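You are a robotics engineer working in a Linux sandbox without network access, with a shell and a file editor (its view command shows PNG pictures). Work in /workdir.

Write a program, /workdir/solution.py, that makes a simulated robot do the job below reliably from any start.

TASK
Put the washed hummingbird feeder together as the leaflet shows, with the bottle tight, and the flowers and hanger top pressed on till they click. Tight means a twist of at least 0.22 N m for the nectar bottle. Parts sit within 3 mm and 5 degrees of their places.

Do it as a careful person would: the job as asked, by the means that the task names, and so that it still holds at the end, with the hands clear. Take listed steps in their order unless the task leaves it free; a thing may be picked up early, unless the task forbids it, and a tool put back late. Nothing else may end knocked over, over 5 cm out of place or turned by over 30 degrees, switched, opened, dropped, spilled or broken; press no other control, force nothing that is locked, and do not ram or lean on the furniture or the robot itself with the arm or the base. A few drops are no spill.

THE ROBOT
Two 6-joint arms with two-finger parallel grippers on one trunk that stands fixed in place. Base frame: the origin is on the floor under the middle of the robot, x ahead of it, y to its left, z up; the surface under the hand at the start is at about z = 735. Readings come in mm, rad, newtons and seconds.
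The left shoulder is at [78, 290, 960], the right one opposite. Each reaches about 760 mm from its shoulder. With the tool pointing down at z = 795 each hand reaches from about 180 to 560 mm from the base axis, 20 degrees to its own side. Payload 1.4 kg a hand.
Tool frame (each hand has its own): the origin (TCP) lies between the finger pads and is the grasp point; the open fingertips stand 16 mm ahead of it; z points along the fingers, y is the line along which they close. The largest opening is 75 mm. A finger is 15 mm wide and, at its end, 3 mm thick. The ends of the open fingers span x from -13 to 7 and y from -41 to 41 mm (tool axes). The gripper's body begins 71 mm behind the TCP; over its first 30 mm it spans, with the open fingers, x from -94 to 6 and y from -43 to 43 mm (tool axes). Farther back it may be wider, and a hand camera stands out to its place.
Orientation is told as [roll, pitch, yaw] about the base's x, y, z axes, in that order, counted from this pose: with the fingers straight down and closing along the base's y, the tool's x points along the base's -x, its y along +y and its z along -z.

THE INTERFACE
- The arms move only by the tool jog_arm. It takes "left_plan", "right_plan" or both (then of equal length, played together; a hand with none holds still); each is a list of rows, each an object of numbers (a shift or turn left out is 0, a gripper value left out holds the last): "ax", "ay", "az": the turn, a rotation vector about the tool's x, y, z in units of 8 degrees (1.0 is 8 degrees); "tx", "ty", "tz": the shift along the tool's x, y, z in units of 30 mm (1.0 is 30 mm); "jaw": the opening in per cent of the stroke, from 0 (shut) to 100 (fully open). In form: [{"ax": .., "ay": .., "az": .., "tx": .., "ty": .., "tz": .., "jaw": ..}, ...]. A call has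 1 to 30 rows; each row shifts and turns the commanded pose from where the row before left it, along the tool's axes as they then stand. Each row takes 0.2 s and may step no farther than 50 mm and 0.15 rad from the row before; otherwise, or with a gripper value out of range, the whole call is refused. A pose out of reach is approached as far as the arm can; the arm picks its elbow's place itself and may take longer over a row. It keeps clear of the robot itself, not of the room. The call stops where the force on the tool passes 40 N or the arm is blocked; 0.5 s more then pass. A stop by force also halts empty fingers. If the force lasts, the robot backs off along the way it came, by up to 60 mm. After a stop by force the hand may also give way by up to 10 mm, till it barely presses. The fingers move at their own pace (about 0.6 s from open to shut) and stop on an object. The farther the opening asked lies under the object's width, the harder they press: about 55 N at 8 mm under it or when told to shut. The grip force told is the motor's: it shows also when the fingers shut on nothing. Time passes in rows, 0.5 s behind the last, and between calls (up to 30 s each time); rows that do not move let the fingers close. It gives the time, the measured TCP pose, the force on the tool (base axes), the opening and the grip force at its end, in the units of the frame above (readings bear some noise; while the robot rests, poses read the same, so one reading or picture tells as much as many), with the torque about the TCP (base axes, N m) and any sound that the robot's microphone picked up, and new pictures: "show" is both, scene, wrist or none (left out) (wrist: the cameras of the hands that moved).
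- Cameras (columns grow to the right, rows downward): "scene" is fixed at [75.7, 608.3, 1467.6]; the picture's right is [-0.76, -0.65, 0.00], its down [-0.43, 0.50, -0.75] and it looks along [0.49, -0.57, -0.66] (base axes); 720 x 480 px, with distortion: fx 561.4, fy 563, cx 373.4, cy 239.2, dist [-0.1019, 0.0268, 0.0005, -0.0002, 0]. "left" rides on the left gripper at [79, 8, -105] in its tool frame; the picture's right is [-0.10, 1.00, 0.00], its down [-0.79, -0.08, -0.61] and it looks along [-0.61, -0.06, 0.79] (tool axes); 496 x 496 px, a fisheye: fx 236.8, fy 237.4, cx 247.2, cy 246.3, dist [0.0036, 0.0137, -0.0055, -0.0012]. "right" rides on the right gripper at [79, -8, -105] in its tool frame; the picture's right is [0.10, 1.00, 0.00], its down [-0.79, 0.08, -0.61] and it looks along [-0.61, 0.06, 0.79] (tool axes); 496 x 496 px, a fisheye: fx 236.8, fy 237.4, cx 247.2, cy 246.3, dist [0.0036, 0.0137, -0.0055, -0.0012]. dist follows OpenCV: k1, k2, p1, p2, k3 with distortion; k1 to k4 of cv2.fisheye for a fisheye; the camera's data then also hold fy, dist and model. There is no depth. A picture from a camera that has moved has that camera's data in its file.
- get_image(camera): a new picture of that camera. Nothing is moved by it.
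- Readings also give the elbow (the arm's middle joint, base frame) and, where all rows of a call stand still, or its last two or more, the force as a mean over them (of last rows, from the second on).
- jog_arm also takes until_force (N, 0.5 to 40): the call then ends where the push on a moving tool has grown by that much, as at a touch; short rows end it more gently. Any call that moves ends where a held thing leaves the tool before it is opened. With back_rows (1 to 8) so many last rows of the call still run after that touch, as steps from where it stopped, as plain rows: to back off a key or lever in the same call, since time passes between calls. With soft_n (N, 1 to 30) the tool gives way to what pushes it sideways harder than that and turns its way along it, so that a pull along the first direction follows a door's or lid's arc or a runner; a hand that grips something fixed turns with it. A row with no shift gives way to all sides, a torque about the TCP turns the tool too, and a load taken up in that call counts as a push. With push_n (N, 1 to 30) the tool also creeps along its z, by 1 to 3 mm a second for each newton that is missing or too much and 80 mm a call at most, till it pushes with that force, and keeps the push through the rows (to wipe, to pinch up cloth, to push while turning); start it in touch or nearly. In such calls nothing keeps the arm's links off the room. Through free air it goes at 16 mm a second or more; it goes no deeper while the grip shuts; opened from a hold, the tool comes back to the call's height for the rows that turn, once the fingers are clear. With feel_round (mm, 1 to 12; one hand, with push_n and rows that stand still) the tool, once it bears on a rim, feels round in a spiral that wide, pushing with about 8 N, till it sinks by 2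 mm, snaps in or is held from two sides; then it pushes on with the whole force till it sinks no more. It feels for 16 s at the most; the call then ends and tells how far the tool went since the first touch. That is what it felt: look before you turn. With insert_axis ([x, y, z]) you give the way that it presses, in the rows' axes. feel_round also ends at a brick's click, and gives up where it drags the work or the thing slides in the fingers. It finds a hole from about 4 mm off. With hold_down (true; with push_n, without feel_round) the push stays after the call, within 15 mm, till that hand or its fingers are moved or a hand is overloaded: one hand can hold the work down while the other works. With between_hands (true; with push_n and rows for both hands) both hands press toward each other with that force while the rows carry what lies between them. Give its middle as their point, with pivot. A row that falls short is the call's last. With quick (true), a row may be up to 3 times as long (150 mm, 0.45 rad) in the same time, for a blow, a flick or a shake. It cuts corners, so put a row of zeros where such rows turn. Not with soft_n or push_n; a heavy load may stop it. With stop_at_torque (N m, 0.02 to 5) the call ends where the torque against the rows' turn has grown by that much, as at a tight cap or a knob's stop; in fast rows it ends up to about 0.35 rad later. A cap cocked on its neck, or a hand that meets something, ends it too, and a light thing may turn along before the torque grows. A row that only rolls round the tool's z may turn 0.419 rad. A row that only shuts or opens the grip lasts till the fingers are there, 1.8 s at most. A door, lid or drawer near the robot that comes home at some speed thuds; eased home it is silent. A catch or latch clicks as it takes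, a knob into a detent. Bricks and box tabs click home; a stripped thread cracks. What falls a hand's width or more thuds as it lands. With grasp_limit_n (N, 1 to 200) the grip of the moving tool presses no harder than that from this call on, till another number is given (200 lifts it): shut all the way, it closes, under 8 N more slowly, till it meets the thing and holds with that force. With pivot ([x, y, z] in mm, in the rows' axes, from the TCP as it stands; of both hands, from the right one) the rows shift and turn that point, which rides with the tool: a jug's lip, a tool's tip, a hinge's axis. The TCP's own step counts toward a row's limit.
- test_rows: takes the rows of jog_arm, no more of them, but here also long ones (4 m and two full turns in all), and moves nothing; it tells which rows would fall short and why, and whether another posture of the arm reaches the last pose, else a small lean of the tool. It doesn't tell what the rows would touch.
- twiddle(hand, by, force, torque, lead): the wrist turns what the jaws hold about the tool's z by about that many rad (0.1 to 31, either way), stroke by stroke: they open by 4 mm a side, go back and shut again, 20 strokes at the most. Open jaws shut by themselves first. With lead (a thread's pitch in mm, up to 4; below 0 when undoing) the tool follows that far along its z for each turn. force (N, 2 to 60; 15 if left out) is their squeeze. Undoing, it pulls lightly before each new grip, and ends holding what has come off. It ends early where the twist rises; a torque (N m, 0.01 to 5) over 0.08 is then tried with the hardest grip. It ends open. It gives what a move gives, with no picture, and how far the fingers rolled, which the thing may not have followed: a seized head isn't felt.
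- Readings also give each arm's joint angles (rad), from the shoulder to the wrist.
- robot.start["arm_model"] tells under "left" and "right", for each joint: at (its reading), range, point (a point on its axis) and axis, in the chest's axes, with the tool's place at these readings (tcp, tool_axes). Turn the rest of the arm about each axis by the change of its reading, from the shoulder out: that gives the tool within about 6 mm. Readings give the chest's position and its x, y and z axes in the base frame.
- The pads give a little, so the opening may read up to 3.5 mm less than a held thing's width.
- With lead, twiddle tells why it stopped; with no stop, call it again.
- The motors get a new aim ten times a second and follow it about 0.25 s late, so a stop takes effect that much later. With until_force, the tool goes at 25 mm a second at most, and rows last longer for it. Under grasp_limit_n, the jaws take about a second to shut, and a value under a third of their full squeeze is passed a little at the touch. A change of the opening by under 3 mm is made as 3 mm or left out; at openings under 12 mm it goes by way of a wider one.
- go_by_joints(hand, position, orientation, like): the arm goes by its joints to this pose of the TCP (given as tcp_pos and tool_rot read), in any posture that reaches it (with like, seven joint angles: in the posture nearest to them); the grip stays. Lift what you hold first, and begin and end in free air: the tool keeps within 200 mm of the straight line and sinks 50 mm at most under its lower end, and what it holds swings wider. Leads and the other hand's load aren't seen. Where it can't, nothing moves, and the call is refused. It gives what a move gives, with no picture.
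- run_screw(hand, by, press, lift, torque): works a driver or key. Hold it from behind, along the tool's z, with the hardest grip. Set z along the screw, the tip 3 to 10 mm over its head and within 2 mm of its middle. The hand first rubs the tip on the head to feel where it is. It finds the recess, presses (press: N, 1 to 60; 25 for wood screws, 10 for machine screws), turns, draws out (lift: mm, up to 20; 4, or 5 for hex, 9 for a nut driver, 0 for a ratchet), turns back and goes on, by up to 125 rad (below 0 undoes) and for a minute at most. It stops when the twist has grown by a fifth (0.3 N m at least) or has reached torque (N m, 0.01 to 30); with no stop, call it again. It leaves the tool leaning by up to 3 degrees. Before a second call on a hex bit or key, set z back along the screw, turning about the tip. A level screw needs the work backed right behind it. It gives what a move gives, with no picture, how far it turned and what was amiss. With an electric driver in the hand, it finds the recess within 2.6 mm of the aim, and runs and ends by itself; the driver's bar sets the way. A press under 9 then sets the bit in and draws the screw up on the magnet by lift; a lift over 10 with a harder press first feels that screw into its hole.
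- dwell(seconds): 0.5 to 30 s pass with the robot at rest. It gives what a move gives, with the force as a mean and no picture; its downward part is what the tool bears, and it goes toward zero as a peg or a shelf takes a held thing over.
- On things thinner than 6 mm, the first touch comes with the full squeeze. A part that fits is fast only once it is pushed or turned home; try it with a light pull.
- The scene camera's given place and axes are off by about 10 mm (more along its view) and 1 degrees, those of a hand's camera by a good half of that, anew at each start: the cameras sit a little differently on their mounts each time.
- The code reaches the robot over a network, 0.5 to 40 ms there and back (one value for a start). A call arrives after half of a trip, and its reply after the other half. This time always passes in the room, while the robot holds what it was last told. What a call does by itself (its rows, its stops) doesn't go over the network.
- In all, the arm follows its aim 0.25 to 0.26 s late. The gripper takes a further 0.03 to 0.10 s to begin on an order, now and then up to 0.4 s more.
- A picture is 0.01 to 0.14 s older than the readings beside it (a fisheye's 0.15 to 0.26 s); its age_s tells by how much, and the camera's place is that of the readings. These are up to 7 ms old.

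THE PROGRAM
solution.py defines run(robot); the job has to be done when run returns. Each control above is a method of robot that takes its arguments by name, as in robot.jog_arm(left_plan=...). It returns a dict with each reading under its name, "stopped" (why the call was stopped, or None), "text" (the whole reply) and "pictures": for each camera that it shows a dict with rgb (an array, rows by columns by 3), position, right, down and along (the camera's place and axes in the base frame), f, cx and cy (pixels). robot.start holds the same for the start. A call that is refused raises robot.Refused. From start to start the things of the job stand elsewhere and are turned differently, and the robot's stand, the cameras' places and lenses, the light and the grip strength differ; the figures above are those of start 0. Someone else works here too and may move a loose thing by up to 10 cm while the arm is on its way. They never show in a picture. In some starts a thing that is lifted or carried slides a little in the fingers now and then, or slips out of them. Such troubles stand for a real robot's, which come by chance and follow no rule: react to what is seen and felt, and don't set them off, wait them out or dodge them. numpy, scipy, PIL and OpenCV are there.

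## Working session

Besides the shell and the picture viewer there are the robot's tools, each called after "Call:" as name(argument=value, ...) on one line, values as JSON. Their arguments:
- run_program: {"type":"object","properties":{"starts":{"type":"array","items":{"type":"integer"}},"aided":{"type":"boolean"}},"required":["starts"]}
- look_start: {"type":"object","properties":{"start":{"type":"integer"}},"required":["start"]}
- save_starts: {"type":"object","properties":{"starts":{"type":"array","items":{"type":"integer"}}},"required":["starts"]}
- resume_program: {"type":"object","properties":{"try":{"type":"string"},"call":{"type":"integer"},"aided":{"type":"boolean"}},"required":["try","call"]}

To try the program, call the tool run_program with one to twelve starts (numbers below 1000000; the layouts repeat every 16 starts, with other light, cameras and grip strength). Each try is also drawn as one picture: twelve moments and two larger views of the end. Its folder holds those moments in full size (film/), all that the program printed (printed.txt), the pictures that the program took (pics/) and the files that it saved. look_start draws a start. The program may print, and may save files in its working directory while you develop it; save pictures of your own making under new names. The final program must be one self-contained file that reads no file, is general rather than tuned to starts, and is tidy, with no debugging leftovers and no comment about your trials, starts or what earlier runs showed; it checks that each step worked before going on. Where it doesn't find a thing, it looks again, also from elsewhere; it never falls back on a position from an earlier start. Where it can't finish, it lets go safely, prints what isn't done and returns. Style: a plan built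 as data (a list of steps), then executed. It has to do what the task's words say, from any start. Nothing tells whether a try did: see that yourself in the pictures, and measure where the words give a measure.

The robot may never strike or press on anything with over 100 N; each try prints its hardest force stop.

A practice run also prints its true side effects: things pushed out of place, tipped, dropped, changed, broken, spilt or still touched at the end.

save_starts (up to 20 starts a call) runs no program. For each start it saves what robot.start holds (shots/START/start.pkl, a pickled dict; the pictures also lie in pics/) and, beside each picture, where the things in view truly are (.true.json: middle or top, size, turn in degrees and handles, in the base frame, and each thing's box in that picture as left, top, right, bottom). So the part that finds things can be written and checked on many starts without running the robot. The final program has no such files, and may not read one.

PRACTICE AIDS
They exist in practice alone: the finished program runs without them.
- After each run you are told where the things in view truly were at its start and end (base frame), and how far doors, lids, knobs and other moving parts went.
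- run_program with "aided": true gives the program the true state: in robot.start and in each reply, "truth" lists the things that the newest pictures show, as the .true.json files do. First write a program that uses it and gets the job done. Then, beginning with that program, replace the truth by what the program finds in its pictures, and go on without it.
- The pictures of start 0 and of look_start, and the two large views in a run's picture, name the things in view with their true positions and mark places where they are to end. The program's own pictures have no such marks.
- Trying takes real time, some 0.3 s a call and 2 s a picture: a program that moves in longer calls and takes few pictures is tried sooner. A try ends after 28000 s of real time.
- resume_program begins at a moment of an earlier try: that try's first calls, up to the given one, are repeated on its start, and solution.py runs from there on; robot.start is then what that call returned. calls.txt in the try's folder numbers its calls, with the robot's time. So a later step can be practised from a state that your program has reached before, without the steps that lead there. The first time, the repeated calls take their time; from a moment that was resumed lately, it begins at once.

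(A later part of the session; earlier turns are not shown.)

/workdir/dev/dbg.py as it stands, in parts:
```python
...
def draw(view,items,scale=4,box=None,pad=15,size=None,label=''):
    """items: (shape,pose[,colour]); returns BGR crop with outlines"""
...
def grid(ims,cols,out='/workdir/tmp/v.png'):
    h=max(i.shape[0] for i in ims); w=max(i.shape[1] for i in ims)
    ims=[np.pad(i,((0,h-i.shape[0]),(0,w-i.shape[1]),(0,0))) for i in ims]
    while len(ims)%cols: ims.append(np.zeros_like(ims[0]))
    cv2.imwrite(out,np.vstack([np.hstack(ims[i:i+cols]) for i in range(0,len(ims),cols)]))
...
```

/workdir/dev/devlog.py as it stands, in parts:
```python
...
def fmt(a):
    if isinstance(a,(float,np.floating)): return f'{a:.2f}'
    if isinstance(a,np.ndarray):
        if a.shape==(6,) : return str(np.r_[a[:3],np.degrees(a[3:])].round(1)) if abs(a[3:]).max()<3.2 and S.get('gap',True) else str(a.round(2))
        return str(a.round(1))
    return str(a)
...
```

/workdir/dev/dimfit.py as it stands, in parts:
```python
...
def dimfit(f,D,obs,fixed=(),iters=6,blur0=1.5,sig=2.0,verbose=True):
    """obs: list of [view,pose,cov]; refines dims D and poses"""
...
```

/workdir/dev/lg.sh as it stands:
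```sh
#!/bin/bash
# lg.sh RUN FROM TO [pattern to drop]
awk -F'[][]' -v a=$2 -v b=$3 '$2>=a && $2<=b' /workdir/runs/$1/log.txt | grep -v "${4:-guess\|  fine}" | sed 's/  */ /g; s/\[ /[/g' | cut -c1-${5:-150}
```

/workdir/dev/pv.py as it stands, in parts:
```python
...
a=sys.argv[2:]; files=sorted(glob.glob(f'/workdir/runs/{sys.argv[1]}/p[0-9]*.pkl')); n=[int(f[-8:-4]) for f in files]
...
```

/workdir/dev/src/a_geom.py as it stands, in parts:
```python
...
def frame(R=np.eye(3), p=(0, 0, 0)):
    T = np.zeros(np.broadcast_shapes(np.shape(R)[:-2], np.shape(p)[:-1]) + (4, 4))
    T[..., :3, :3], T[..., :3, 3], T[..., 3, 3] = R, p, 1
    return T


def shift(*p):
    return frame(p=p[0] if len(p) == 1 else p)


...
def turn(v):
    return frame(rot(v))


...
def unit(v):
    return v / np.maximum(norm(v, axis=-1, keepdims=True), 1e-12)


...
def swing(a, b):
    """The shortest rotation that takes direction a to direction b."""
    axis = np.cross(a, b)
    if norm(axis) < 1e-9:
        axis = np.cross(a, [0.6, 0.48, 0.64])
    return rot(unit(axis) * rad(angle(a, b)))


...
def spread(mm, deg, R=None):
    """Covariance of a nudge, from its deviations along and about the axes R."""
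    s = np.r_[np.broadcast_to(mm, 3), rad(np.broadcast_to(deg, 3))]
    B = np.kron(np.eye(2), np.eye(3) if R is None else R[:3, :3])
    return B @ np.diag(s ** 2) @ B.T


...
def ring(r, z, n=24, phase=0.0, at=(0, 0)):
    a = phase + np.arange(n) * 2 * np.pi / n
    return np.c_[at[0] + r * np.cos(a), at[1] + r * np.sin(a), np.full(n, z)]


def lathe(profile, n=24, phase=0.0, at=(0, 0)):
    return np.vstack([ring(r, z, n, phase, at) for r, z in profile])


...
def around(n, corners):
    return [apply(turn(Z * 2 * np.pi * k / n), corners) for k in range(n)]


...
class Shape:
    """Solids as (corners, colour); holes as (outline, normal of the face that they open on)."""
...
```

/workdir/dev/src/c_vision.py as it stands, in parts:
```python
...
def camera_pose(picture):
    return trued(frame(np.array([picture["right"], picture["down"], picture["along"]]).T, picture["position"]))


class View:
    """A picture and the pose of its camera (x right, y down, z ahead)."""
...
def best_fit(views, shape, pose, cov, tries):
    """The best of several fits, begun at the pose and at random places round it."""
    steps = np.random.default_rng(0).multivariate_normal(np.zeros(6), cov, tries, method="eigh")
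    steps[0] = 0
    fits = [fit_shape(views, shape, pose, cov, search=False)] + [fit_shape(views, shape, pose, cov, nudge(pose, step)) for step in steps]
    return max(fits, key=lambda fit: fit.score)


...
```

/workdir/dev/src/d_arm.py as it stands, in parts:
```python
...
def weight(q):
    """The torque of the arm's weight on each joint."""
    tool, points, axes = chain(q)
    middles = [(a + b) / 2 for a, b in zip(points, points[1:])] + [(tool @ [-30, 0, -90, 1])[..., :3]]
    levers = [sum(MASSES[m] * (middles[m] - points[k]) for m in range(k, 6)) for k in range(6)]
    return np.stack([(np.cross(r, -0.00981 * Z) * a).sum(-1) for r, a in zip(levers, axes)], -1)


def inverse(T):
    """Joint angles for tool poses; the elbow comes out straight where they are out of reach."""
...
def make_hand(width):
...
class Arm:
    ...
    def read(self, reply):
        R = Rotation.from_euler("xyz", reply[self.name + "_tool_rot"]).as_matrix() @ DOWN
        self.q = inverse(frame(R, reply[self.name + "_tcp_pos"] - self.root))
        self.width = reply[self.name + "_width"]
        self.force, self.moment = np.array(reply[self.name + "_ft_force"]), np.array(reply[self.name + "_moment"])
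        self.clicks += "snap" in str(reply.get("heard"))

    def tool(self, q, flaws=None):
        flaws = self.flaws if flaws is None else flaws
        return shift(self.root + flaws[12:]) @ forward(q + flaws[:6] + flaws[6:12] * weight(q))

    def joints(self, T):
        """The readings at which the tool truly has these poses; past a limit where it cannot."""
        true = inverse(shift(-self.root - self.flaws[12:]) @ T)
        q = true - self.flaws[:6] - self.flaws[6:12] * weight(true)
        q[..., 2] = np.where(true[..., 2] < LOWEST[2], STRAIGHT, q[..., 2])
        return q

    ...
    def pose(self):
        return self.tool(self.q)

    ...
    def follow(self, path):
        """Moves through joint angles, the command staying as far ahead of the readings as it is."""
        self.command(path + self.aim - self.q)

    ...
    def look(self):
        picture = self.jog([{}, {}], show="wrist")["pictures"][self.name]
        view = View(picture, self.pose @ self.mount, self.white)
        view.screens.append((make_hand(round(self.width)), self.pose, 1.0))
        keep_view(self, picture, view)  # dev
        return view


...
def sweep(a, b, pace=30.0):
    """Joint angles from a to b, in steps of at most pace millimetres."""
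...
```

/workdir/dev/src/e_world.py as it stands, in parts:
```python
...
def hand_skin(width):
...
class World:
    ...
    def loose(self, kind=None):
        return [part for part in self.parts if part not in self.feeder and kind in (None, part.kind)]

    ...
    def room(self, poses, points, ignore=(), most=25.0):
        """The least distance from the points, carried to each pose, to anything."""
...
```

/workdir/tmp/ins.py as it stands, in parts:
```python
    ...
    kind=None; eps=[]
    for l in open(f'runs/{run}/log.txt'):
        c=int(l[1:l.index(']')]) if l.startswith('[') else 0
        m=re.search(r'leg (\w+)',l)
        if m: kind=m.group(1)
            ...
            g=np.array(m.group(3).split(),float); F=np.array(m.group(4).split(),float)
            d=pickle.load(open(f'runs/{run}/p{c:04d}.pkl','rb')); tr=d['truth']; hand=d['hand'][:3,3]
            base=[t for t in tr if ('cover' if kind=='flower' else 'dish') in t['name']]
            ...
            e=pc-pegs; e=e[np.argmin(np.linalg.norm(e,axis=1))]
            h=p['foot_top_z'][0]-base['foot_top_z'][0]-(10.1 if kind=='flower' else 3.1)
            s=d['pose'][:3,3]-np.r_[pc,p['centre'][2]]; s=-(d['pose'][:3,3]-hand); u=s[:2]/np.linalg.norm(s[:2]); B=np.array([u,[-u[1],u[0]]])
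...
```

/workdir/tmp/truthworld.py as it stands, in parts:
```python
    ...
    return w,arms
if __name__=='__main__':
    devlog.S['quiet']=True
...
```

```bash
cd /workdir; cat dev/dimfit.py; cat dev/dbg.py | head -50; cat dev/pv.py
```

```text
from dbg import *
from c_vision import *
from scipy.spatial import cKDTree
def dimfit(f,D,obs,fixed=(),iters=6,blur0=1.5,sig=2.0,verbose=True):
    """obs: list of [view,pose,cov]; refines dims D and poses"""
    rng=np.random.default_rng(0)
    D={k:v+(0 if k in fixed else rng.normal()*1e-2) for k,v in D.items()}; keys=[k for k in D if k not in fixed]; D0=dict(D)
    for it in range(iters):
        sh=f(D); key=lambda s:np.c_[s.edges['p'],(s.edges['n1']+s.edges['n2'])]
        dP=[]
        for k in keys:
            s2=f({**D,k:D[k]+1e-4}); d,j=cKDTree(key(s2)).query(key(sh))
            dP.append(np.where((d<2e-3)[:,None],(s2.edges['p'][j]-sh.edges['p'])/1e-4,0))
        dP=np.stack(dP,-1); n=len(keys)
        A=np.eye(n)/sig**2; b=-np.array([D[k]-D0[k] for k in keys])/sig**2; blur=max(.6,blur0*.75**it); sc=[]
        for ob in obs:
            v,T,cov=ob[:3]
            F=fit_shape([v],sh,T,cov,start=ob[3] if len(ob)>3 else None,search=False); ob[3:]=[F.pose]; sc.append(F.score)
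            o=Outline(v,sh,F.pose,1500); off=np.arange(-5,5.1,.5); place,mass=o.peaks(off)
            like=mass*np.exp(-.5*(place/blur/1.5)**2); best=like.argmax(1); r=np.arange(len(best)); w=like[r,best]; t=place[r,best]
            Jd=np.einsum('ni,ij,njk->nk',o.J[:,:3],F.pose[:3,:3],dP[o.index]); W=np.linalg.inv(cov)
            w=w/.49; App=(o.J.T*w)@o.J+W; Apd=(o.J.T*w)@Jd; bp=(o.J.T*w)@t-W@gap(T,F.pose)
            A+=(Jd.T*w)@Jd-Apd.T@np.linalg.solve(App,Apd); b+=(Jd.T*w)@t-Apd.T@np.linalg.solve(App,bp)
        s=np.linalg.solve(A,b)
        for k,x in zip(keys,s): D[k]+=x
    sd=np.sqrt(np.diag(np.linalg.inv(A)))
    if verbose: print('scores',np.round(sc,2)); print({k:f'{D[k]:.2f}~{x:.2f}' for k,x in zip(keys,sd)})
    return D
def multi(v,sh,T,cov,n=12,seed=0):
    rng=np.random.default_rng(seed)
    fs=[fit_shape([v],sh,T,cov,start=nudge(T,rng.multivariate_normal(np.zeros(6),cov)*(k>0))) for k in range(n)]
    return max(fs,key=lambda f:f.score)
import sys; sys.path[:0]=['/workdir/dev/src','/workdir/dev']
import numpy as np, cv2, pickle, glob
def draw(view,items,scale=4,box=None,pad=15,size=None,label=''):
    """items: (shape,pose[,colour]); returns BGR crop with outlines"""
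    from c_vision import Outline
    outs=[(Outline(view,it[0],it[1],2000),it[2] if len(it)>2 else (255,0,255)) for it in items]
    if box is None:
        uv=np.vstack([o.uv for o,_ in outs]+[np.zeros((0,2))])
        if len(uv)==0: uv=np.array([[0,0],[495,495.]])
        box=np.r_[np.maximum(uv.min(0)-pad,0),np.minimum(uv.max(0)+pad,np.array(view.rgb.shape[1::-1]))].astype(int)
    if size: scale=min(size[0]/(box[2]-box[0]),size[1]/(box[3]-box[1]))
    im=cv2.resize(view.rgb[box[1]:box[3],box[0]:box[2],::-1],None,fx=scale,fy=scale,interpolation=cv2.INTER_CUBIC)
    for o,c in outs:
        for u in o.uv:
            cv2.circle(im,tuple(np.rint(((u-box[:2]+.5)*scale-.5)*16).astype(int).tolist()),14,c,-1,cv2.LINE_AA,4)
    cv2.putText(im,label,(3,14),0,0.5,(0,0,0),3); cv2.putText(im,label,(3,14),0,0.5,(0,255,255),1)
    return im
def grid(ims,cols,out='/workdir/tmp/v.png'):
    h=max(i.shape[0] for i in ims); w=max(i.shape[1] for i in ims)
    ims=[np.pad(i,((0,h-i.shape[0]),(0,w-i.shape[1]),(0,0))) for i in ims]
    while len(ims)%cols: ims.append(np.zeros_like(ims[0]))
    cv2.imwrite(out,np.vstack([np.hstack(ims[i:i+cols]) for i in range(0,len(ims),cols)]))
def campose(p):
    T=np.eye(4); R=np.array([p['right'],p['down'],p['along']]).T; u,_,v=np.linalg.svd(R); T[:3,:3]=u@v; T[:3,3]=p['position']; return T
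KIND={'nectar dish':'dish','feeder cover':'cover','perch':'perch','feeding flower':'flower','nectar bottle':'bottle','hanger top':'hanger'}
def truepose(t):
    from a_geom import shift,turn,Z,X,rad
    from b_parts import SHAPES
    return shift(t['centre'])@turn(Z*rad(t['yaw']))@turn(X*rad(t['tilt']))@shift(-SHAPES[KIND[t['name']]].middle)
def compose(items):
    """one Shape from placed shapes"""
    import copy
    from a_geom import Shape,Solid,apply
    s=Shape.__new__(Shape); s.solids=[]; s.colours=[]; E=[]
    for sh,T in items:
        s.solids+=[Solid(apply(T,x.corners)) for x in sh.solids]; s.colours+=sh.colours
        e=sh.edges.copy(); e['p']=apply(T,e['p'])
        for k in ('along','n1','n2'): e[k]=e[k]@T[:3,:3].T
        E.append(e)
    s.edges=np.concatenate(E); return s
"""pv.py RUN call call ... : montage of the program's pictures"""
import sys,pickle,glob,cv2,numpy as np
sys.path.insert(0,'/workdir/dev'); import dbg
a=sys.argv[2:]; files=sorted(glob.glob(f'/workdir/runs/{sys.argv[1]}/p[0-9]*.pkl')); n=[int(f[-8:-4]) for f in files]
pick=[]
for x in a:
    lo,hi=(x.split('-')+[x])[:2]; pick+=[f for f,k in zip(files,n) if int(lo)<=k<=int(hi)]
ims=[]
for f in pick:
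    im=np.ascontiguousarray(pickle.load(open(f,'rb'))['picture']['rgb'][:400,:,::-1]); cv2.putText(im,f[-8:-4],(5,20),0,.6,(0,255,255),2); ims.append(im)
dbg.grid(ims,min(3,len(ims)))
```

```bash
cd /workdir; cat > tmp/df2.py <<'E'
import sys; sys.path[:0]=['/workdir/dev/src','/workdir/dev']
from k_job import *
import pickle,re,dbg,dimfit
def load(run,c):
    d=pickle.load(open(f'runs/{run}/p{c:04d}.pkl','rb')); v=View(d['picture'],d['pose'],d['white']); v.screens.append((make_hand(round(d['width'])),d['hand'],1.0)); return d,v
def tp(t):
    k=dbg.KIND[t['name']]
    return shift(*t['centre'][:2],t['foot_top_z'][0]+0.0)@turn(Z*rad(t['yaw']))@shift(-SHAPES[k].middle*[1,1,0])
if __name__=='__main__':
  kind=sys.argv[1]; base={'flower':'cover','perch':'dish'}[kind]; out=[]
  for run in ('035_start0','035_start1','035_start2'):
    k=None;n=0
    for l in open(f'runs/{run}/log.txt'):
        m=re.search(r'leg (\w+)',l)
        if m: k=m.group(1)
        m=re.search(r'^\[(\d+)\] +(enter [0-3] |lower|seated)',l)
        if m and k==kind:
            c=int(m.group(1)); d,v=load(run,c); tr=d['truth']
            b=[t for t in tr if base in t['name']]
            if not b: continue
            p=min([t for t in tr if kind in t['name']],key=lambda t:norm(np.subtract(t['centre'],d['hand'][:3,3])*[1,1,2 if 'seated' not in l else .1]))
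            if p['tilt']>3: continue
            v.screens+=[(SHAPES[dbg.KIND[t['name']]],tp(t),2) for t in tr if t is not b[0] and t['tilt']<4 and dbg.KIND[t['name']] in('flower','perch','cover')]
            B=best_fit([v],SHAPES[base],tp(b[0]),spread(8,1.5),10)
            move=B.pose@inv(tp(b[0]))
            v.screens[1:]=[(s,move@T,mg) for s,T,mg in v.screens[1:]]
            B=best_fit([v],SHAPES[base],B.pose,spread(3,.7),2); move=B.pose@inv(tp(b[0]))
            if B.score<0.4: continue
            T=move@tp(p); v.screens[1:]=[]
            ax=swing(Z,unit(T[:3,3]-v.pose[:3,3]))
            Fs=[best_fit([v],SHAPES[kind],T@turn(Z*rad(a)),spread((1.5,1.5,5),2,ax)+spread(0,(0,0,8)),3) for a in ((0,18,36,54) if kind=='flower' else (0,))]
            F=max(Fs,key=lambda f:f.score)
            g=gap(T,F.pose); e=ax.T@g[:3]
            print(run[-1],c,m.group(2),d['arm'][0],round(B.score,2),round(F.score,2),e,round(np.degrees(g[5])),flush=True)
            out.append((run,c,frame(F.pose[:3,:3],F.pose[:3,3]-ax[:,2]*e[2]),e,F.score))
  pickle.dump(out,open(f'tmp/df_{kind}.pkl','wb'))
  E=np.array([o[3] for o in out]); print(np.median(E,0),E.std(0))
E
(python tmp/df2.py flower > tmp/f.txt &  python tmp/df2.py perch > tmp/p.txt; wait); awk 'NR%4==0' tmp/f.txt; tail -1 tmp/f.txt; awk 'NR%7==0' tmp/p.txt; tail -1 tmp/p.txt
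```

```text
0 207 enter 1  l 0.55 0.61 [-0.5  0.3  1.3] 0
0 218 seated l 0.58 0.61 [-1.1 -0.2 -4.6] 1Traceback (most recent call last):
  File "/workdir/tmp/df2.py", line 23, in <module>
    v.screens+=[(SHAPES[dbg.KIND[t['name']]],tp(t),2) for t in tr if t is not b[0] and t['tilt']<4 and dbg.KIND[t['name']] in('flower','perch','cover')]
                                                                                                       ~~~~~~~~^^^^^^^^^^^
KeyError: 'grey drying board'
Traceback (most recent call last):
  File "/workdir/tmp/df2.py", line 23, in <module>
    v.screens+=[(SHAPES[dbg.KIND[t['name']]],tp(t),2) for t in tr if t is not b[0] and t['tilt']<4 and dbg.KIND[t['name']] in('flower','perch','cover')]
                                                                                                       ~~~~~~~~^^^^^^^^^^^
KeyError: 'grey drying board'
```

```bash
cd /workdir; sed -i "s/dbg.KIND\[t\['name'\]\] in/dbg.KIND.get(t['name']) in/" tmp/df2.py; export OMP_NUM_THREADS=1 OPENBLAS_NUM_THREADS=1; (python tmp/df2.py flower > tmp/f.txt &  python tmp/df2.py perch > tmp/p.txt; wait); awk 'NR%4==0' tmp/f.txt; tail -1 tmp/f.txt; awk 'NR%7==0' tmp/p.txt; tail -1 tmp/p.txt
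```

```text
0 473 enter 3  r 0.67 0.7 [-1.4  0.6  2. ] 53
0 500 enter 1  r 0.63 0.62 [-0.2  0.3  1.3] -17
0 514 seated r 0.64 0.63 [ 0.3 -0.2  1.6] 55
0 566 enter 3  r 0.69 0.71 [-0.4  0.8  4.2] -19
0 596 enter 1  r 0.62 0.5 [ 0.6 -1.   2.3] 51
0 610 seated r 0.65 0.69 [-0.  -0.2  3.8] 54
0 633 enter 3  r 0.61 0.65 [ 0.6 -0.3  2.6] 54
0 690 enter 3  r 0.59 0.67 [-0.6 -0.3  3.5] -17
0 746 enter 3  r 0.64 0.6 [-0.3 -0.2  3.1] 53
0 781 enter 1  r 0.63 0.55 [-0.4 -0.5  5.3] -18
0 795 seated r 0.68 0.58 [-0.6  0.4  3.4] 52
1 491 enter 3  r 0.62 0.77 [ 0.2 -0.8  2. ] 56
1 538 enter 1  r 0.69 0.75 [-0.3 -0.8  3.2] 55
1 558 seated r 0.66 0.77 [-0.2 -0.6  3.5] -17
1 616 enter 3  r 0.71 0.71 [-1.2  1.1  4.8] -17
1 676 enter 1  r 0.63 0.7 [-0.7 -0.7  3.9] 50
1 695 seated r 0.64 0.63 [-0.9 -0.5  4.7] -17
1 781 enter 3  r 0.7 0.72 [ 0.5 -1.   3.2] -18
2 530 enter 1  r 0.66 0.69 [-1.2  0.   1.2] 54
2 550 seated r 0.62 0.75 [-0.8 -0.7  2.8] 53
2 579 enter 3  r 0.7 0.79 [-0.5 -0.8  4.7] 54
2 601 lower r 0.67 0.8 [-0.4 -1.3  5.6] -17
2 636 enter 3  r 0.7 0.8 [-0.6 -0.9  5.6] -18
2 644 lower r 0.7 0.81 [-1.6 -0.9  6.1] 54
2 680 enter 3  l 0.7 0.7 [-0.   1.6  2.9] 54
[-0.4 -0.5  3.3] [0.6 0.9 1.3]
0 207 enter 1  l 0.55 0.61 [-0.5  0.3  1.3] 0
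0 274 enter 3  l 0.59 0.65 [ 1.4 -0.   0.6] 0
0 316 seated l 0.55 0.6 [ 0.  -0.5  0.1] 0
0 407 enter 1  l 0.58 0.71 [ 0.8 -0.4  1.6] 0
1 142 enter 2  l 0.55 0.7 [0.4 0.4 1.7] 0
1 216 lower r 0.49 0.44 [-0.3 -0.4 -1.1] -1
1 318 enter 0  l 0.56 0.7 [ 0.4  0.3 -0.2] 1
1 367 enter 1  l 0.57 0.75 [ 0.2  0.7 -0.8] 0
1 429 enter 2  l 0.55 0.71 [-1.   0.4 -0.6] 0
2 210 enter 3  l 0.58 0.57 [ 0.  -0.2  2.1] 0
2 247 lower l 0.53 0.64 [-1.4 -0.5 -0.9] -2
2 307 seated l 0.62 0.64 [-0.2 -0.4 -2.3] 0
2 385 enter 0  l 0.61 0.69 [-0.1  0.5 -0.8] 0
2 464 enter 2  l 0.55 0.66 [0.3 0.7 1.5] 0
[ 0.  -0.  -0.2] [0.7 0.6 2.1]
```

```bash
cd /workdir; cat > tmp/df3.py <<'E'
import sys; sys.path[:0]=['/workdir/dev/src','/workdir/dev','/workdir/tmp']
from df2 import *
out=pickle.load(open('tmp/df_flower.pkl','rb'))
obs=[]
for run,c,T,e,s in out[::2]:
    d,v=load(run,c); ax=swing(Z,unit(T[:3,3]-v.pose[:3,3]))
    obs.append([v,T,spread((1.5,1.5,.1),1,ax)+spread(0,(0,0,8))])
def f(D):
    solids=[lathe([(D['rs']-D['cs'],0),(D['rs'],D['cs']),(D['rs'],D['z0'])])]+around(5,lathe([(D['r']-D['c0'],D['z0']),(D['r'],D['z0']+D['c0']),(D['r'],D['z1']-D['c1']),(D['r']-D['c1'],D['z1'])],36,at=(D['a'],0)))
    return Shape([(s,YELLOW) for s in solids],[(ring(D['h'],0),-Z),(ring(D['h'],D['z1']),Z)],step=1.2)
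def f0(D):
    solids=[lathe([(D['rs'],0),(D['rs'],D['z0'])])]+around(5,lathe([(D['r'],D['z0']),(D['r'],D['z1'])],36,at=(D['a'],0)))
    return Shape([(s,YELLOW) for s in solids],[(ring(D['h'],0),-Z),(ring(D['h'],D['z1']),Z)],step=1.2)
if sys.argv[1]=='0': f=f0; D=dict(rs=9,z0=12.1,z1=16.4,r=8.2,a=6.2,h=4.3)
else: D=dict(rs=9,cs=.3,z0=12,z1=16.4,r=8.26,a=6.27,h=4.3,c0=.4,c1=.4)
D=dimfit.dimfit(f,D,obs,fixed=('z1','cs'),sig=.5,iters=4,blur0=1)
sh=f(D); E=[]
for run,c,T,e,s in out:
    d,v=load(run,c); ax=swing(Z,unit(T[:3,3]-v.pose[:3,3]))
    F=best_fit([v],sh,T,spread((1.5,1.5,5),2,ax)+spread(0,(0,0,8)),1); E.append(np.r_[ax.T@gap(T,F.pose)[:3],F.score*100])
print(np.mean(E,0),np.std(E,0))
ims=[dbg.draw(o[0],[(sh,o[3])],size=(370,370),pad=8) for o in obs[::4]][:12]; dbg.grid(ims,4,f'tmp/v{sys.argv[1]}.png')
E
export OMP_NUM_THREADS=1 OPENBLAS_NUM_THREADS=1; (python tmp/df3.py 0 > tmp/f.txt &  python tmp/df3.py 1 > tmp/p.txt; wait); tail -n2 tmp/f.txt tmp/p.txt
```

```text
==> tmp/f.txt <==
{'rs': '8.66~0.03', 'z0': '11.92~0.04', 'r': '8.22~0.05', 'a': '5.91~0.07', 'h': '4.44~0.02'}
[ 0.1  0.   0.1 68.7] [0.1 0.1 1.3 8.5]

==> tmp/p.txt <==
{'rs': '8.81~0.03', 'z0': '11.68~0.09', 'r': '8.65~0.15', 'a': '5.74~0.04', 'h': '4.29~0.50', 'c0': '0.37~0.15', 'c1': '0.18~0.14'}
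[ 0.   0.   1.2 63.4] [ 0.1  0.1  1.4 13.1]
```

View /workdir/tmp/v0.png

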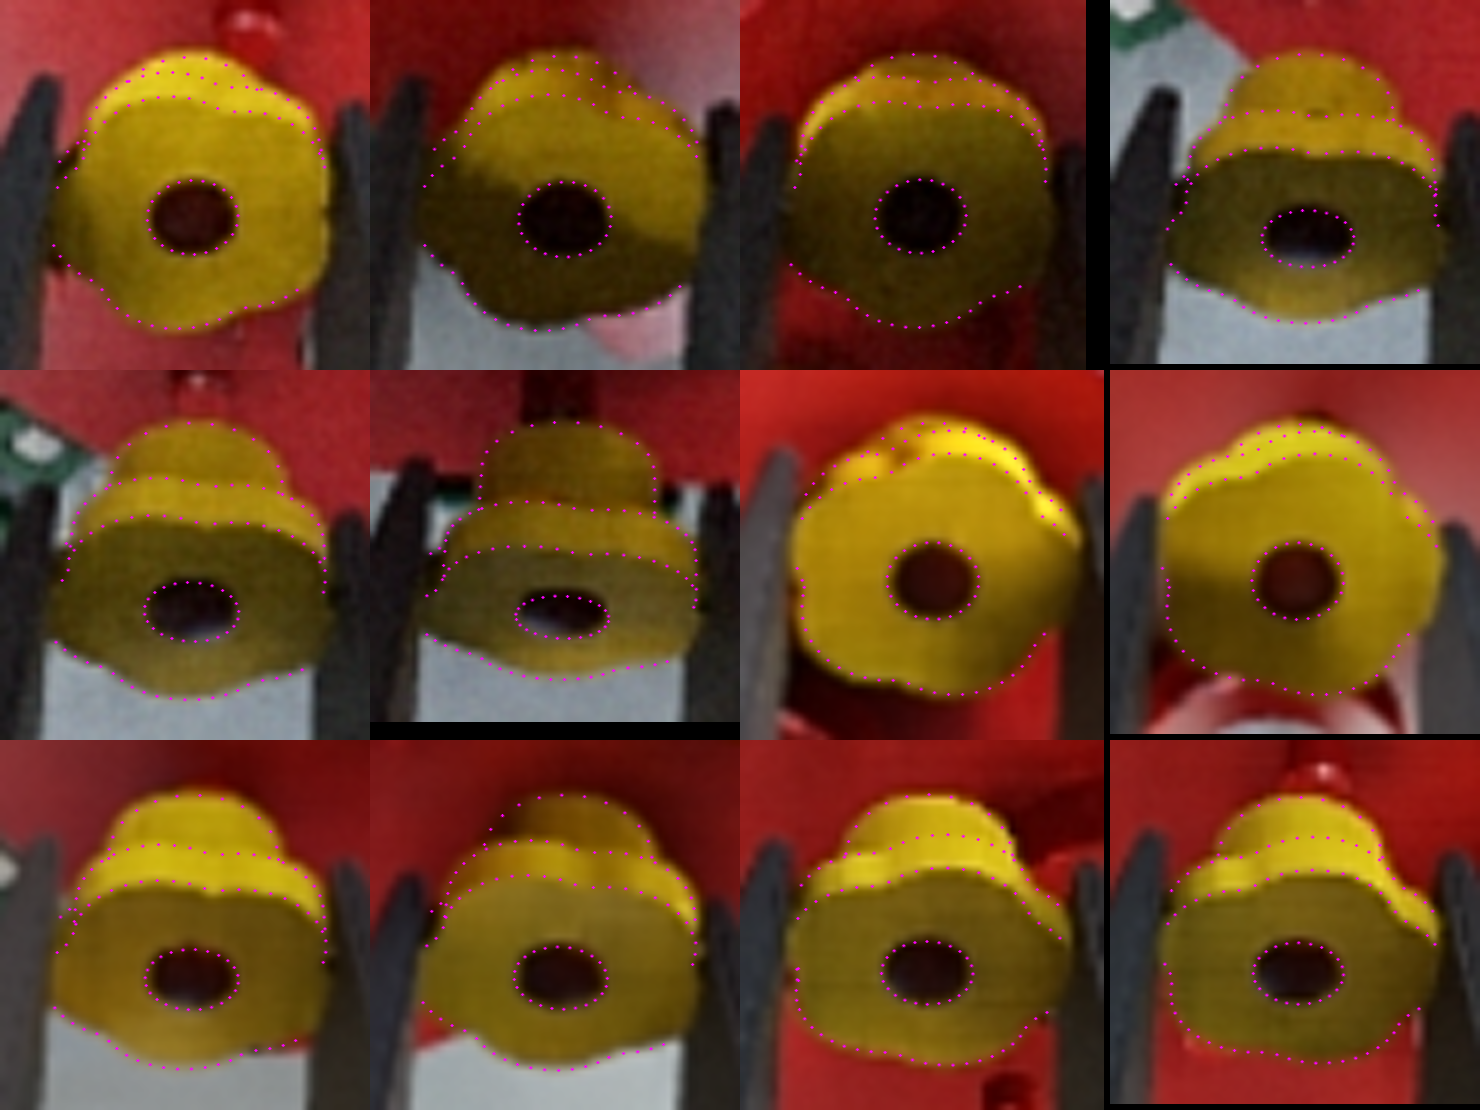

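```bash
cd /workdir; dev/lg.sh 035_start1 790 900 "guess\|  fine\|follow\|feeder" 170
```

```text
[790] press [2.6 1.4 6.5] [477.2 34.4 801.2]
[791] press [-2. -1.9 7.1] [477.3 33.3 799.3]
[792] t=1522.7 right n=2 {} p=[476.6 33.9 797.4] F=[-1.6, -1.5, 10.7] M=[0.01, 0.07, -0.01] w=26.4 stop=None {'heard': 'snap'}
[792] press [-1.6 -1.5 10.7] [476.6 33.9 797.4]
[796] seated ('flower', 2) [-0.1 0. -0.1 0.6 1.6 0. ]
[796] ==== STEP click the six flowers onto the cover t 1527.70 cpu 340 wall 1453
[796] leg flower [498.6 -380.7 748.4] 179.74 right 6.53 None [320.9 230.9 756. ] 39.82 50.00
[800] seen flower [500.5 -376.7 736.8] 179.64 0.56 was -inf
[800] found [1.1 2.3 -5.2 0.4 0.1 -0. ]
[800] raw [0.7 0.9 -6.4]
[808] at [-0.7 0.1 -3.1 0.4 0.3 -0. ]
[813] at [-1.1 0.3 -2.1 -0.5 -0.2 0.1]
[818] at [-0.9 0.1 -1.7 -0.1 0.1 0.1]
[819] width 15.80 18.00
[823] t=1572.5 right n=30 {} p=[266.4 157.9 937.9] F=[0.3, -0.7, 0.0] M=[-0.03, 0.01, 0.02] w=15.8 stop=None {'right hand out of reach, approached as far as the arm can':
[824] t=1573.2 right n=7 {} p=[266.4 157.9 938. ] F=[0.1, -0.1, -0.1] M=[-0.04, 0.01, 0.01] w=15.8 stop=None {'right hand out of reach, approached as far as the arm can':
[825] MISHAP there is no room to set the flower down
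[825] ==== STEP click the six flowers onto the cover t 1574.20 cpu 344 wall 1490
[826] t=1575.3 right n=7 {} p=[267. 159.7 941.3] F=[-0.5, 1.4, -1.0] M=[-0.01, -0.01, -0.04] w=15.8 stop=None {'right hand out of reach, approached as far as the arm can'
[835] seen flower [500. -262.2 756.4] 65.08 0.42 was -inf
[835] leg flower [494. -263.3 758.7] 65.08 right 3.38 0 [507.9 8.4 796. ] 5.08 60.23
[838] by edges flower 0.34 101 [1.1 3.2 -1.9 5.2 -1.1 5.6]
[838] MISHAP the flower is gone from its place
[838] ==== STEP click the six flowers onto the cover t 1601.30 cpu 348 wall 1518
[844] seen flower [499.8 -262.5 755.4] 66.06 0.11 was -inf
[844] leg flower [498.6 -262.7 758.2] 66.06 right 3.47 0 [507.9 8.4 796. ] 6.06 60.23
[847] seen flower [497.8 -262.7 755.2] 63.42 0.07 was -inf
[847] found [-2.6 -0.5 0.3 -1.1 -2.5 1.3]
[847] raw [1.2 0.9 -3.1]
[853] t=1634.6 right n=5 {} p=[453.8 -266.7 761.6] F=[1.2, -0.7, 1.5] M=[-0.04, -0.02, 0.02] w=42.6 stop=stopped in row 5 (right hand): the arm was blocked (hand on somet
[853] MISHAP the right arm stopped (stopped in row 5 (right hand): the arm was blocked (hand on something outside); the commanded pose is now the measured one)
[853] ==== STEP click the six flowers onto the cover t 1634.60 cpu 351 wall 1541
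[855] leg flower [497.8 -262.7 755.2] 63.42 right 3.78 0 [508.3 8.5 796.9] 8.42 55.23
[858] seen flower [500.6 -259.8 755.8] 65.55 0.41 was -inf
[858] found [2.2 1.6 2.8 0.1 2.1 0.5]
[858] raw [1.1 0.1 -2.8]
[868] at [6.3 -0.8 -0.8 -0.2 -2.4 0.3]
[873] at [-3.9 0.8 -0.1 -0.2 -5.1 -0.8]
[878] at [0.9 -0. 0.5 0.2 1.8 0.1]
[879] width 27.10 28.30
[881] MISHAP there is no clear way
[881] ==== STEP click the six flowers onto the cover t 1667.20 cpu 356 wall 1566
```

```bash
cd /workdir; dev/lg.sh 035_start2 60 190 "guess\|  fine\|follow\|feeder\| seen" 170 | tail -75
```

```text
[67] at [-0.4 -1.3 -0.2 0.3 -0. -0.1]
[68] width 27.20 28.30
[78] ==== STEP set the dish ready t 205.60 cpu 87 wall 251
[78] leg dish [637.8 90.8 773.2] 0.00 left 1.22 0 [469.8 -10.6 787.7] 30.00 30.00
[82] found [0.1 -1.1 0.6 -0. 0.2 -0.1]
[82] raw [-67.8 -89.7 -0.6]
[89] at [0.4 0.6 1. -0.1 -0.1 0.2]
[90] width 21.30 21.80
[92] t=233.8 left n=15 {} p=[609.5 84.2 877.3] F=[1.8, -0.9, -1.0] M=[-0.03, 0.0, -0.04] w=0.0 stop=stopped in row 5 (left hand): the held thing left the tool; the comman
[92] MISHAP the left arm stopped (stopped in row 5 (left hand): the held thing left the tool; the commanded pose is now the measured one)
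[92] ==== STEP set the dish ready t 233.80 cpu 91 wall 270
[94] leg dish [638. 89.8 774.1] 0.06 left 1.25 0 [469.8 -10.6 787.7] 29.98 30.00
[97] found [-9.2 4.4 -0.1 -0. 0.1 3.3]
[97] raw [-58.7 -94.5 -0.7]
[106] at [-1.6 -0.5 -2.1 -0.1 -0.1 0.2]
[111] at [0.5 -1.6 1.4 -0.1 -0. -0.1]
[116] at [-2.8 0.2 -4.5 0.3 0.6 0.1]
[117] width 21.10 21.80
[126] ==== STEP tune the arms to the work t 273.30 cpu 94 wall 297
[129] sighting 0.65 724 [-0.5 -0.3 2.1 -0.1 0.2 -0.2] 268
[131] sighting 0.73 621 [0.1 0.3 1.2 -0.2 0.2 0. ] 278
[133] sighting 0.74 691 [2. 1. 1.1 -0.1 0.3 0.3] 214
[135] sighting 0.70 641 [-0.5 0.5 1.1 -0.4 0.3 0. ] 210
[137] sighting 0.61 751 [1.5 0.7 -0.5 0.4 0.1 0.1] 319
[139] sighting 0.55 712 [1.3 -0.2 1.7 0. -0.3 0.1] 347
[141] sighting 0.59 746 [1.2 -0.6 1. -0.4 0.1 0.1] 347
[143] sighting 0.60 717 [-0.3 -0.6 1. -0.3 0.1 0.1] 261
[143] flaws left 8 1.54 [0.5 0.5 0.6 0.6 0.4 0.4] [-0.4 -0.7 0.6 0.7 -1.2 2.9] [6.9 -18.6 1.1] [0. 0.1 0. 0. 0. 0. ]
[143] ==== STEP tune the arms to the work t 315.10 cpu 102 wall 326
[147] sighting 0.69 753 [-1. 1.2 1.2 -0. 0.1 0.1] 249
[149] sighting 0.63 731 [0.7 0. 1.4 -0.2 -0.1 0.1] 312
[151] sighting 0.66 784 [0.3 -0. -1.5 -0.1 -0.4 -0.2] 353
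[153] sighting 0.68 750 [0.4 -1. -0.3 0.1 -0.1 -0.1] 221
[155] sighting 0.76 680 [-4.3 -0. -3.8 -0.4 1.3 0.2] 293
[158] sighting 0.78 644 [6.3 6. 3.4 -0. 0.3 -0. ] 260
[160] sighting 0.68 759 [7.4 21.1 14.6 3.3 -0.8 -0.1] 248
[162] sighting 0.65 728 [0.3 -2.2 -1.8 0.3 0. -0.2] 351
[162] flaws right 8 20.69 [2.1 5.1 3.5 2.4 1.2 0.3] [-0.8 -0.1 -0.2 -4.4 -1.4 -2.2] [-22.2 -16.1 3.7] [-0. 0.7 0. 0. 0. 0. ]
[162] MISHAP the right hand's sightings of the dish do not agree
[162] ==== STEP tune the arms to the work t 363.70 cpu 109 wall 360
[165] sighting 0.73 768 [0.1 0.5 1.2 0.1 0.2 -0.1] 246
[167] sighting 0.72 670 [-0.7 -0.6 -1. 0.1 0. 0. ] 225
[169] sighting 0.62 707 [-1.1 1.5 0.8 -0.3 0. 0.3] 314
[171] sighting 0.63 780 [0.9 0.3 -1.2 -0.2 -0.3 -0.1] 342
[173] sighting 0.65 749 [-1.6 2.4 0.4 0.3 0.1 0.3] 306
[175] sighting 0.62 754 [0. 0.8 2.3 -0.1 -0.3 -0.2] 338
[177] sighting 0.75 691 [3. -1. 2.1 -0.3 0.1 -0.1] 302
[179] sighting 0.75 686 [7.1 3.4 2.3 -0.2 0.2 -0. ] 227
[179] flaws right 8 5.24 [1.4 1. 0.7 0.6 0.3 0.4] [-0.4 -0.2 -0.4 -4.3 -1.1 -2. ] [-21. -18.2 2.9] [0.4 0.6 0. 0. 0. -0.1]
[179] ==== STEP put the six perches on their pegs t 411.00 cpu 117 wall 391
[179] leg bottle [616.9 -140.7 781.8] 90.07 right 1.52 None [267.4 -138.8 765.4] 35.49 20.00
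[182] by edges bottle 0.64 233 [16.1 5.8 -8.9 0.1 -0.2 -0.6]
[182] found [14.2 4.2 -6.9 0. 0. -0.6]
[182] MISHAP the bottle lies otherwise than it seemed to
[182] ==== STEP put the six perches on their pegs t 420.00 cpu 119 wall 398
[182] leg perch [476.9 151.5 768.2] 0.12 left 0.74 1 [408.3 -52.2 769.6] 0.12 0.00
[186] found [4.3 -7.5 -13.5 -0.4 0.3 0.2]
[186] MISHAP the perch lies otherwise than it seemed to
[186] ==== STEP put the six perches on their pegs t 434.30 cpu 122 wall 405
[186] leg perch [481.1 143.9 754.6] 0.40 left 1.13 1 [408.3 -52.2 769.6] 0.40 0.00
[189] found [-0.2 -0.5 0.2 -0.1 0.3 -0.5]
[189] raw [-0.3 -0.8 1.3]
```

```bash
cd /workdir; python - <<'E'
import sys; sys.path[:0]=['/workdir/dev/src','/workdir/dev']
from k_job import *
import pickle
w=pickle.load(open('runs/035_start2/w0179.pkl','rb')); a=w.arms[1]
for c in (147,149,151,153,155,158,160,162,165,167,169,171,173,175,177,179):
    d=pickle.load(open(f'runs/035_start2/p{c:04d}.pkl','rb')); T=d['hand']
    dish=[t for t in d['truth'] if 'dish' in t['name']][0]
    print(c,T[:3,3],a.joints(T).round(2).tolist(),dish['centre'],dish['yaw'],round(w.room(T[None],hand_skin(75),most=60)[0]))
print([(t['name'],t['centre']) for t in d['truth'] if 'bottle' in t['name']],[p.middle for p in w.loose('bottle')])
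E
python dev/pv.py 035_start2 153 155 158 160 177 179
```

```text
147 [467.2 -51.9 884.8] [0.61, 0.55, 1.6, 0.44, 0.05, -0.44] [476.0, 4.0, 773.0] 90.0 60
149 [351.3 -60.2 899.5] [0.78, 0.09, 2.27, 0.17, 0.46, 1.28] [476.0, 4.0, 773.0] 90.0 60
151 [ 357.1 -148.5  905.2] [0.22, -0.03, 2.71, -0.32, -0.35, 1.91] [476.0, 4.0, 773.0] 90.0 60
153 [ 489.6 -111.9  826.5] [0.16, 0.73, 1.91, -0.13, -0.62, 1.36] [476.0, 4.0, 773.0] 90.0 20
155 [ 570.3 -105.3  912.3] [0.25, 1.06, 0.59, 1.29, -0.21, 1.74] [476.0, 4.0, 773.0] 90.0 60
158 [457.5  83.  891.1] [0.9, 1.27, 0.24, 1.41, 0.2, -1.37] [476.0, 4.0, 773.0] 90.0 60
160 [352.8  50.8 833.3] [1.14, 0.67, 2.09, -0.32, 0.62, -1.67] [476.0, 4.0, 773.0] 90.0 33
162 [ 320.8 -106.5  896.8] [0.87, -0.08, 2.76, -0.34, 0.24, -1.68] [476.0, 4.0, 773.0] 90.0 60
165 [459.8 -20.5 906.9] [0.63, 0.52, 1.57, 0.46, -0.11, -0.56] [476.0, 4.0, 773.0] 90.0 60
167 [ 512.  -121.7  837.3] [0.22, 0.68, 1.7, 0.39, -0.3, 1.91] [476.0, 4.0, 773.0] 90.0 38
169 [ 331.3 -130.2  878.4] [0.64, 0.02, 2.33, 0.42, 0.41, 1.54] [476.0, 4.0, 773.0] 90.0 60
171 [ 344.7 -166.5  868.6] [0.14, 0.1, 2.79, -0.51, -0.41, 1.66] [476.0, 4.0, 773.0] 90.0 60
173 [ 408.3 -113.6  900.9] [0.42, 0.11, 2.37, -0.05, -0.48, -1.57] [476.0, 4.0, 773.0] 90.0 60
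175 [ 296.8 -119.9  844. ] [1.02, 0.18, 2.82, -0.5, 0.5, -1.8] [476.0, 4.0, 773.0] 90.0 60
177 [438.8 100.5 913.6] [0.98, 0.97, 0.81, 1.08, 0.35, -1.66] [476.0, 4.0, 773.0] 90.0 60
179 [494.7  40.2 862.8] [0.68, 1.19, 0.45, 1.24, 0.27, 1.24] [476.0, 4.0, 773.0] 90.0 38
[('nectar bottle', [631.0, -115.0, 774.0])] [array([ 616.9, -140.7,  781.8])]
```

View /workdir/tmp/v.png

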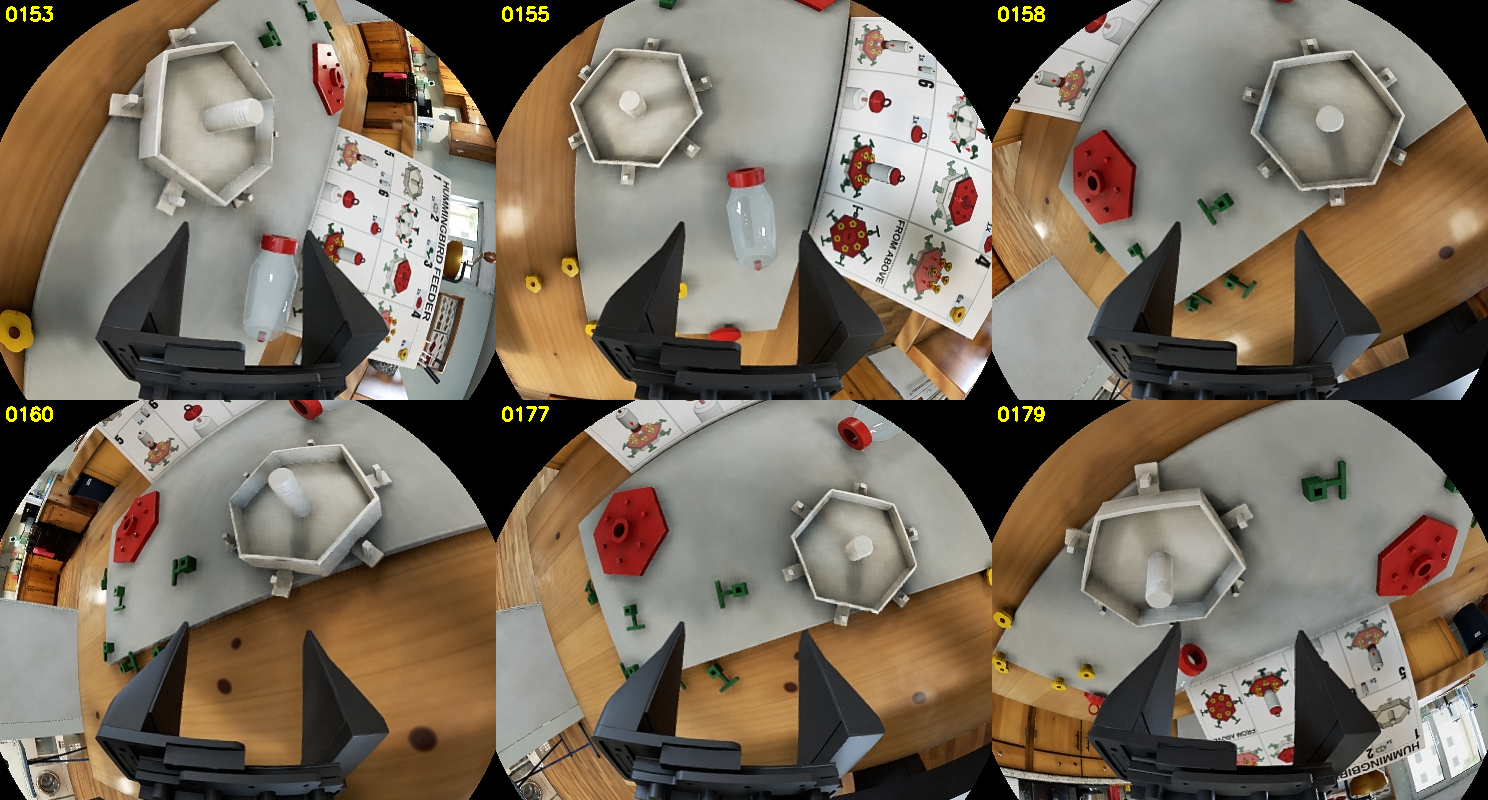

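```bash
cd /workdir; sed -n '156,164p' runs/035_start2/calls.txt | cut -c1-200; cat > tmp/c1.py <<'E'
import sys; sys.path[:0]=['/workdir/dev/src','/workdir/dev','/workdir/tmp']
from df2 import *
w=pickle.load(open('runs/035_start2/w0179.pkl','rb')); a=w.arms[1]
st=pickle.load(open('shots/2/start.pkl','rb'))
class Rb: start=st
m0=Arm(Rb,'right').mount
for c in (147,149,151,153,155,158,160,162,165,167,169,171,173,175,177,179):
    d,v=load('035_start2',c)
    q=inverse(shift(-a.root)@camera_pose(d['picture'])@inv(m0))
    v.pose=a.tool(q)@a.mount; v.screens=[]
    F=best_fit([v],SHAPES['dish'],w.dish.pose,spread(8,2),10)
    print(c,q.round(2).tolist(),devlog.fmt(gap(w.dish.pose,F.pose)) if 0 else np.r_[gap(w.dish.pose,F.pose)[:3],np.degrees(gap(w.dish.pose,F.pose)[3:])],round(F.score,2),weight(q),d['picture'].get('age_s'))
E
python tmp/c1.py
```

```text
156 353.4 s jog_arm
157 354.6 s jog_arm
158 355.5 s jog_arm
159 358.8 s jog_arm
160 359.8 s jog_arm
161 362.7 s jog_arm
162 363.7 s jog_arm
163 365.8 s jog_arm
164 368.8 s jog_arm
147 [0.61, 0.55, 1.61, 0.44, 0.05, -0.44] [-0.9  0.4  0.3  0.1 -0.   0.1] 0.69 [ 0.   9.9  5.5  0.7 -0.1  0. ] 0.189
149 [0.77, 0.09, 2.27, 0.16, 0.45, 1.27] [ 0.6  0.4  2.  -0.  -0.1  0.2] 0.63 [ 0.   5.9  5.2  0.8 -0.1 -0. ] 0.185
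151 [0.21, -0.03, 2.7, -0.31, -0.36, 1.9] [ 1.5 -1.1  0.2 -0.  -0.2  0. ] 0.66 [ 0.   4.1  4.4  1.   0.2 -0.1] 0.183
153 [0.16, 0.74, 1.9, -0.12, -0.63, 1.35] [ 0.9 -1.2 -1.   0.1 -0.   0. ] 0.68 [ 0.   9.9  4.2  0.8  0.3 -0.1] 0.183
155 [0.24, 1.05, 0.61, 1.28, -0.21, 1.74] [-4.6 -1.6 -5.1 -0.3  1.2  0.3] 0.75 [ 0.  12.7  5.3  0.3  0.2 -0. ] 0.202
158 [0.9, 1.18, 0.43, 1.31, 0.21, -1.37] [ 2.2  3.4  2.  -0.1  0.1  0.2] 0.78 [ 0.  13.2  5.3  0.3 -0.2  0. ] 0.189
160 [1.14, 0.67, 2.1, -0.33, 0.62, -1.67] [ 6.4 21.5 14.9  3.3 -0.8  0.1] 0.69 [ 0.   9.1  3.8  0.9 -0.3  0.1] 0.175
162 [0.87, -0.09, 2.76, -0.34, 0.23, -1.69] [ 1.4 -0.8  0.8  0.4 -0.1 -0.1] 0.65 [ 0.   3.7  4.4  1.1 -0.1  0.1] 0.18
165 [0.63, 0.52, 1.58, 0.45, -0.11, -0.56] [-0.1 -0.6  0.4  0.2  0.1 -0. ] 0.73 [0.  9.9 5.6 0.8 0.  0. ] 0.2
167 [0.22, 0.69, 1.7, 0.4, -0.3, 1.9] [ 0.7 -1.5 -1.   0.2  0.1  0. ] 0.72 [ 0.  10.2  4.8  0.5  0.2 -0. ] 0.182
169 [0.64, 0.01, 2.33, 0.41, 0.41, 1.53] [ 0.5 -0.2  1.6 -0.2 -0.1  0.2] 0.62 [ 0.   5.   4.9  0.5 -0.1 -0. ] 0.19
171 [0.13, 0.1, 2.78, -0.5, -0.42, 1.65] [ 1.4 -1.4 -0.4 -0.1 -0.2 -0. ] 0.63 [ 0.   4.3  3.4  1.   0.2 -0.1] 0.204
173 [0.41, 0.11, 2.37, -0.05, -0.48, -1.57] [-1.5  1.4 -0.   0.3  0.1  0.4] 0.65 [0.  5.9 5.  1.  0.1 0.1] 0.185
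175 [1.02, 0.19, 2.82, -0.5, 0.5, -1.8] [-0.4  1.   0.4 -0.2 -0.2 -0.1] 0.62 [ 0.   4.3  2.7  0.8 -0.3  0. ] 0.177
177 [0.98, 0.96, 0.84, 1.07, 0.35, -1.66] [ 0.6 -2.1  0.8 -0.3  0.1 -0.1] 0.75 [ 0.  12.5  5.5  0.4 -0.3  0. ] 0.2
179 [0.68, 1.18, 0.49, 1.22, 0.28, 1.24] [ 6.   2.2  1.9 -0.1  0.1  0. ] 0.74 [ 0.  13.2  5.4  0.3 -0.1 -0. ] 0.194
```

```bash
cd /workdir; cat > solution.py <<'E'
import sys; sys.path[:0]=['/workdir/dev/src','/workdir/dev']
from k_job import *
import devlog, pickle, time
def run(robot):
    w=pickle.load(open('/workdir/runs/035_start2/w0179.pkl','rb')); a=w.arms[1]; a.robot=robot; a.read(robot.start); a.aim=a.q
    print(a.q.round(3).tolist(),a.force,a.moment,robot.start['right_joint angles'])
    for k in range(4):
        v=a.look(); F=best_fit([v],SHAPES['dish'],w.dish.pose,spread(8,2),10)
        print(a.q.round(3).tolist(),a.force,a.moment.tolist(),devlog.fmt(gap(w.dish.pose,F.pose)))
        if k==1: a.follow(sweep(a.q,a.q+[0,-.05,0,0,0,0]))
        if k==2: a.follow(sweep(a.q,a.q+[0,.05,0,0,0,0]))
E
```

```text
(no output)
```

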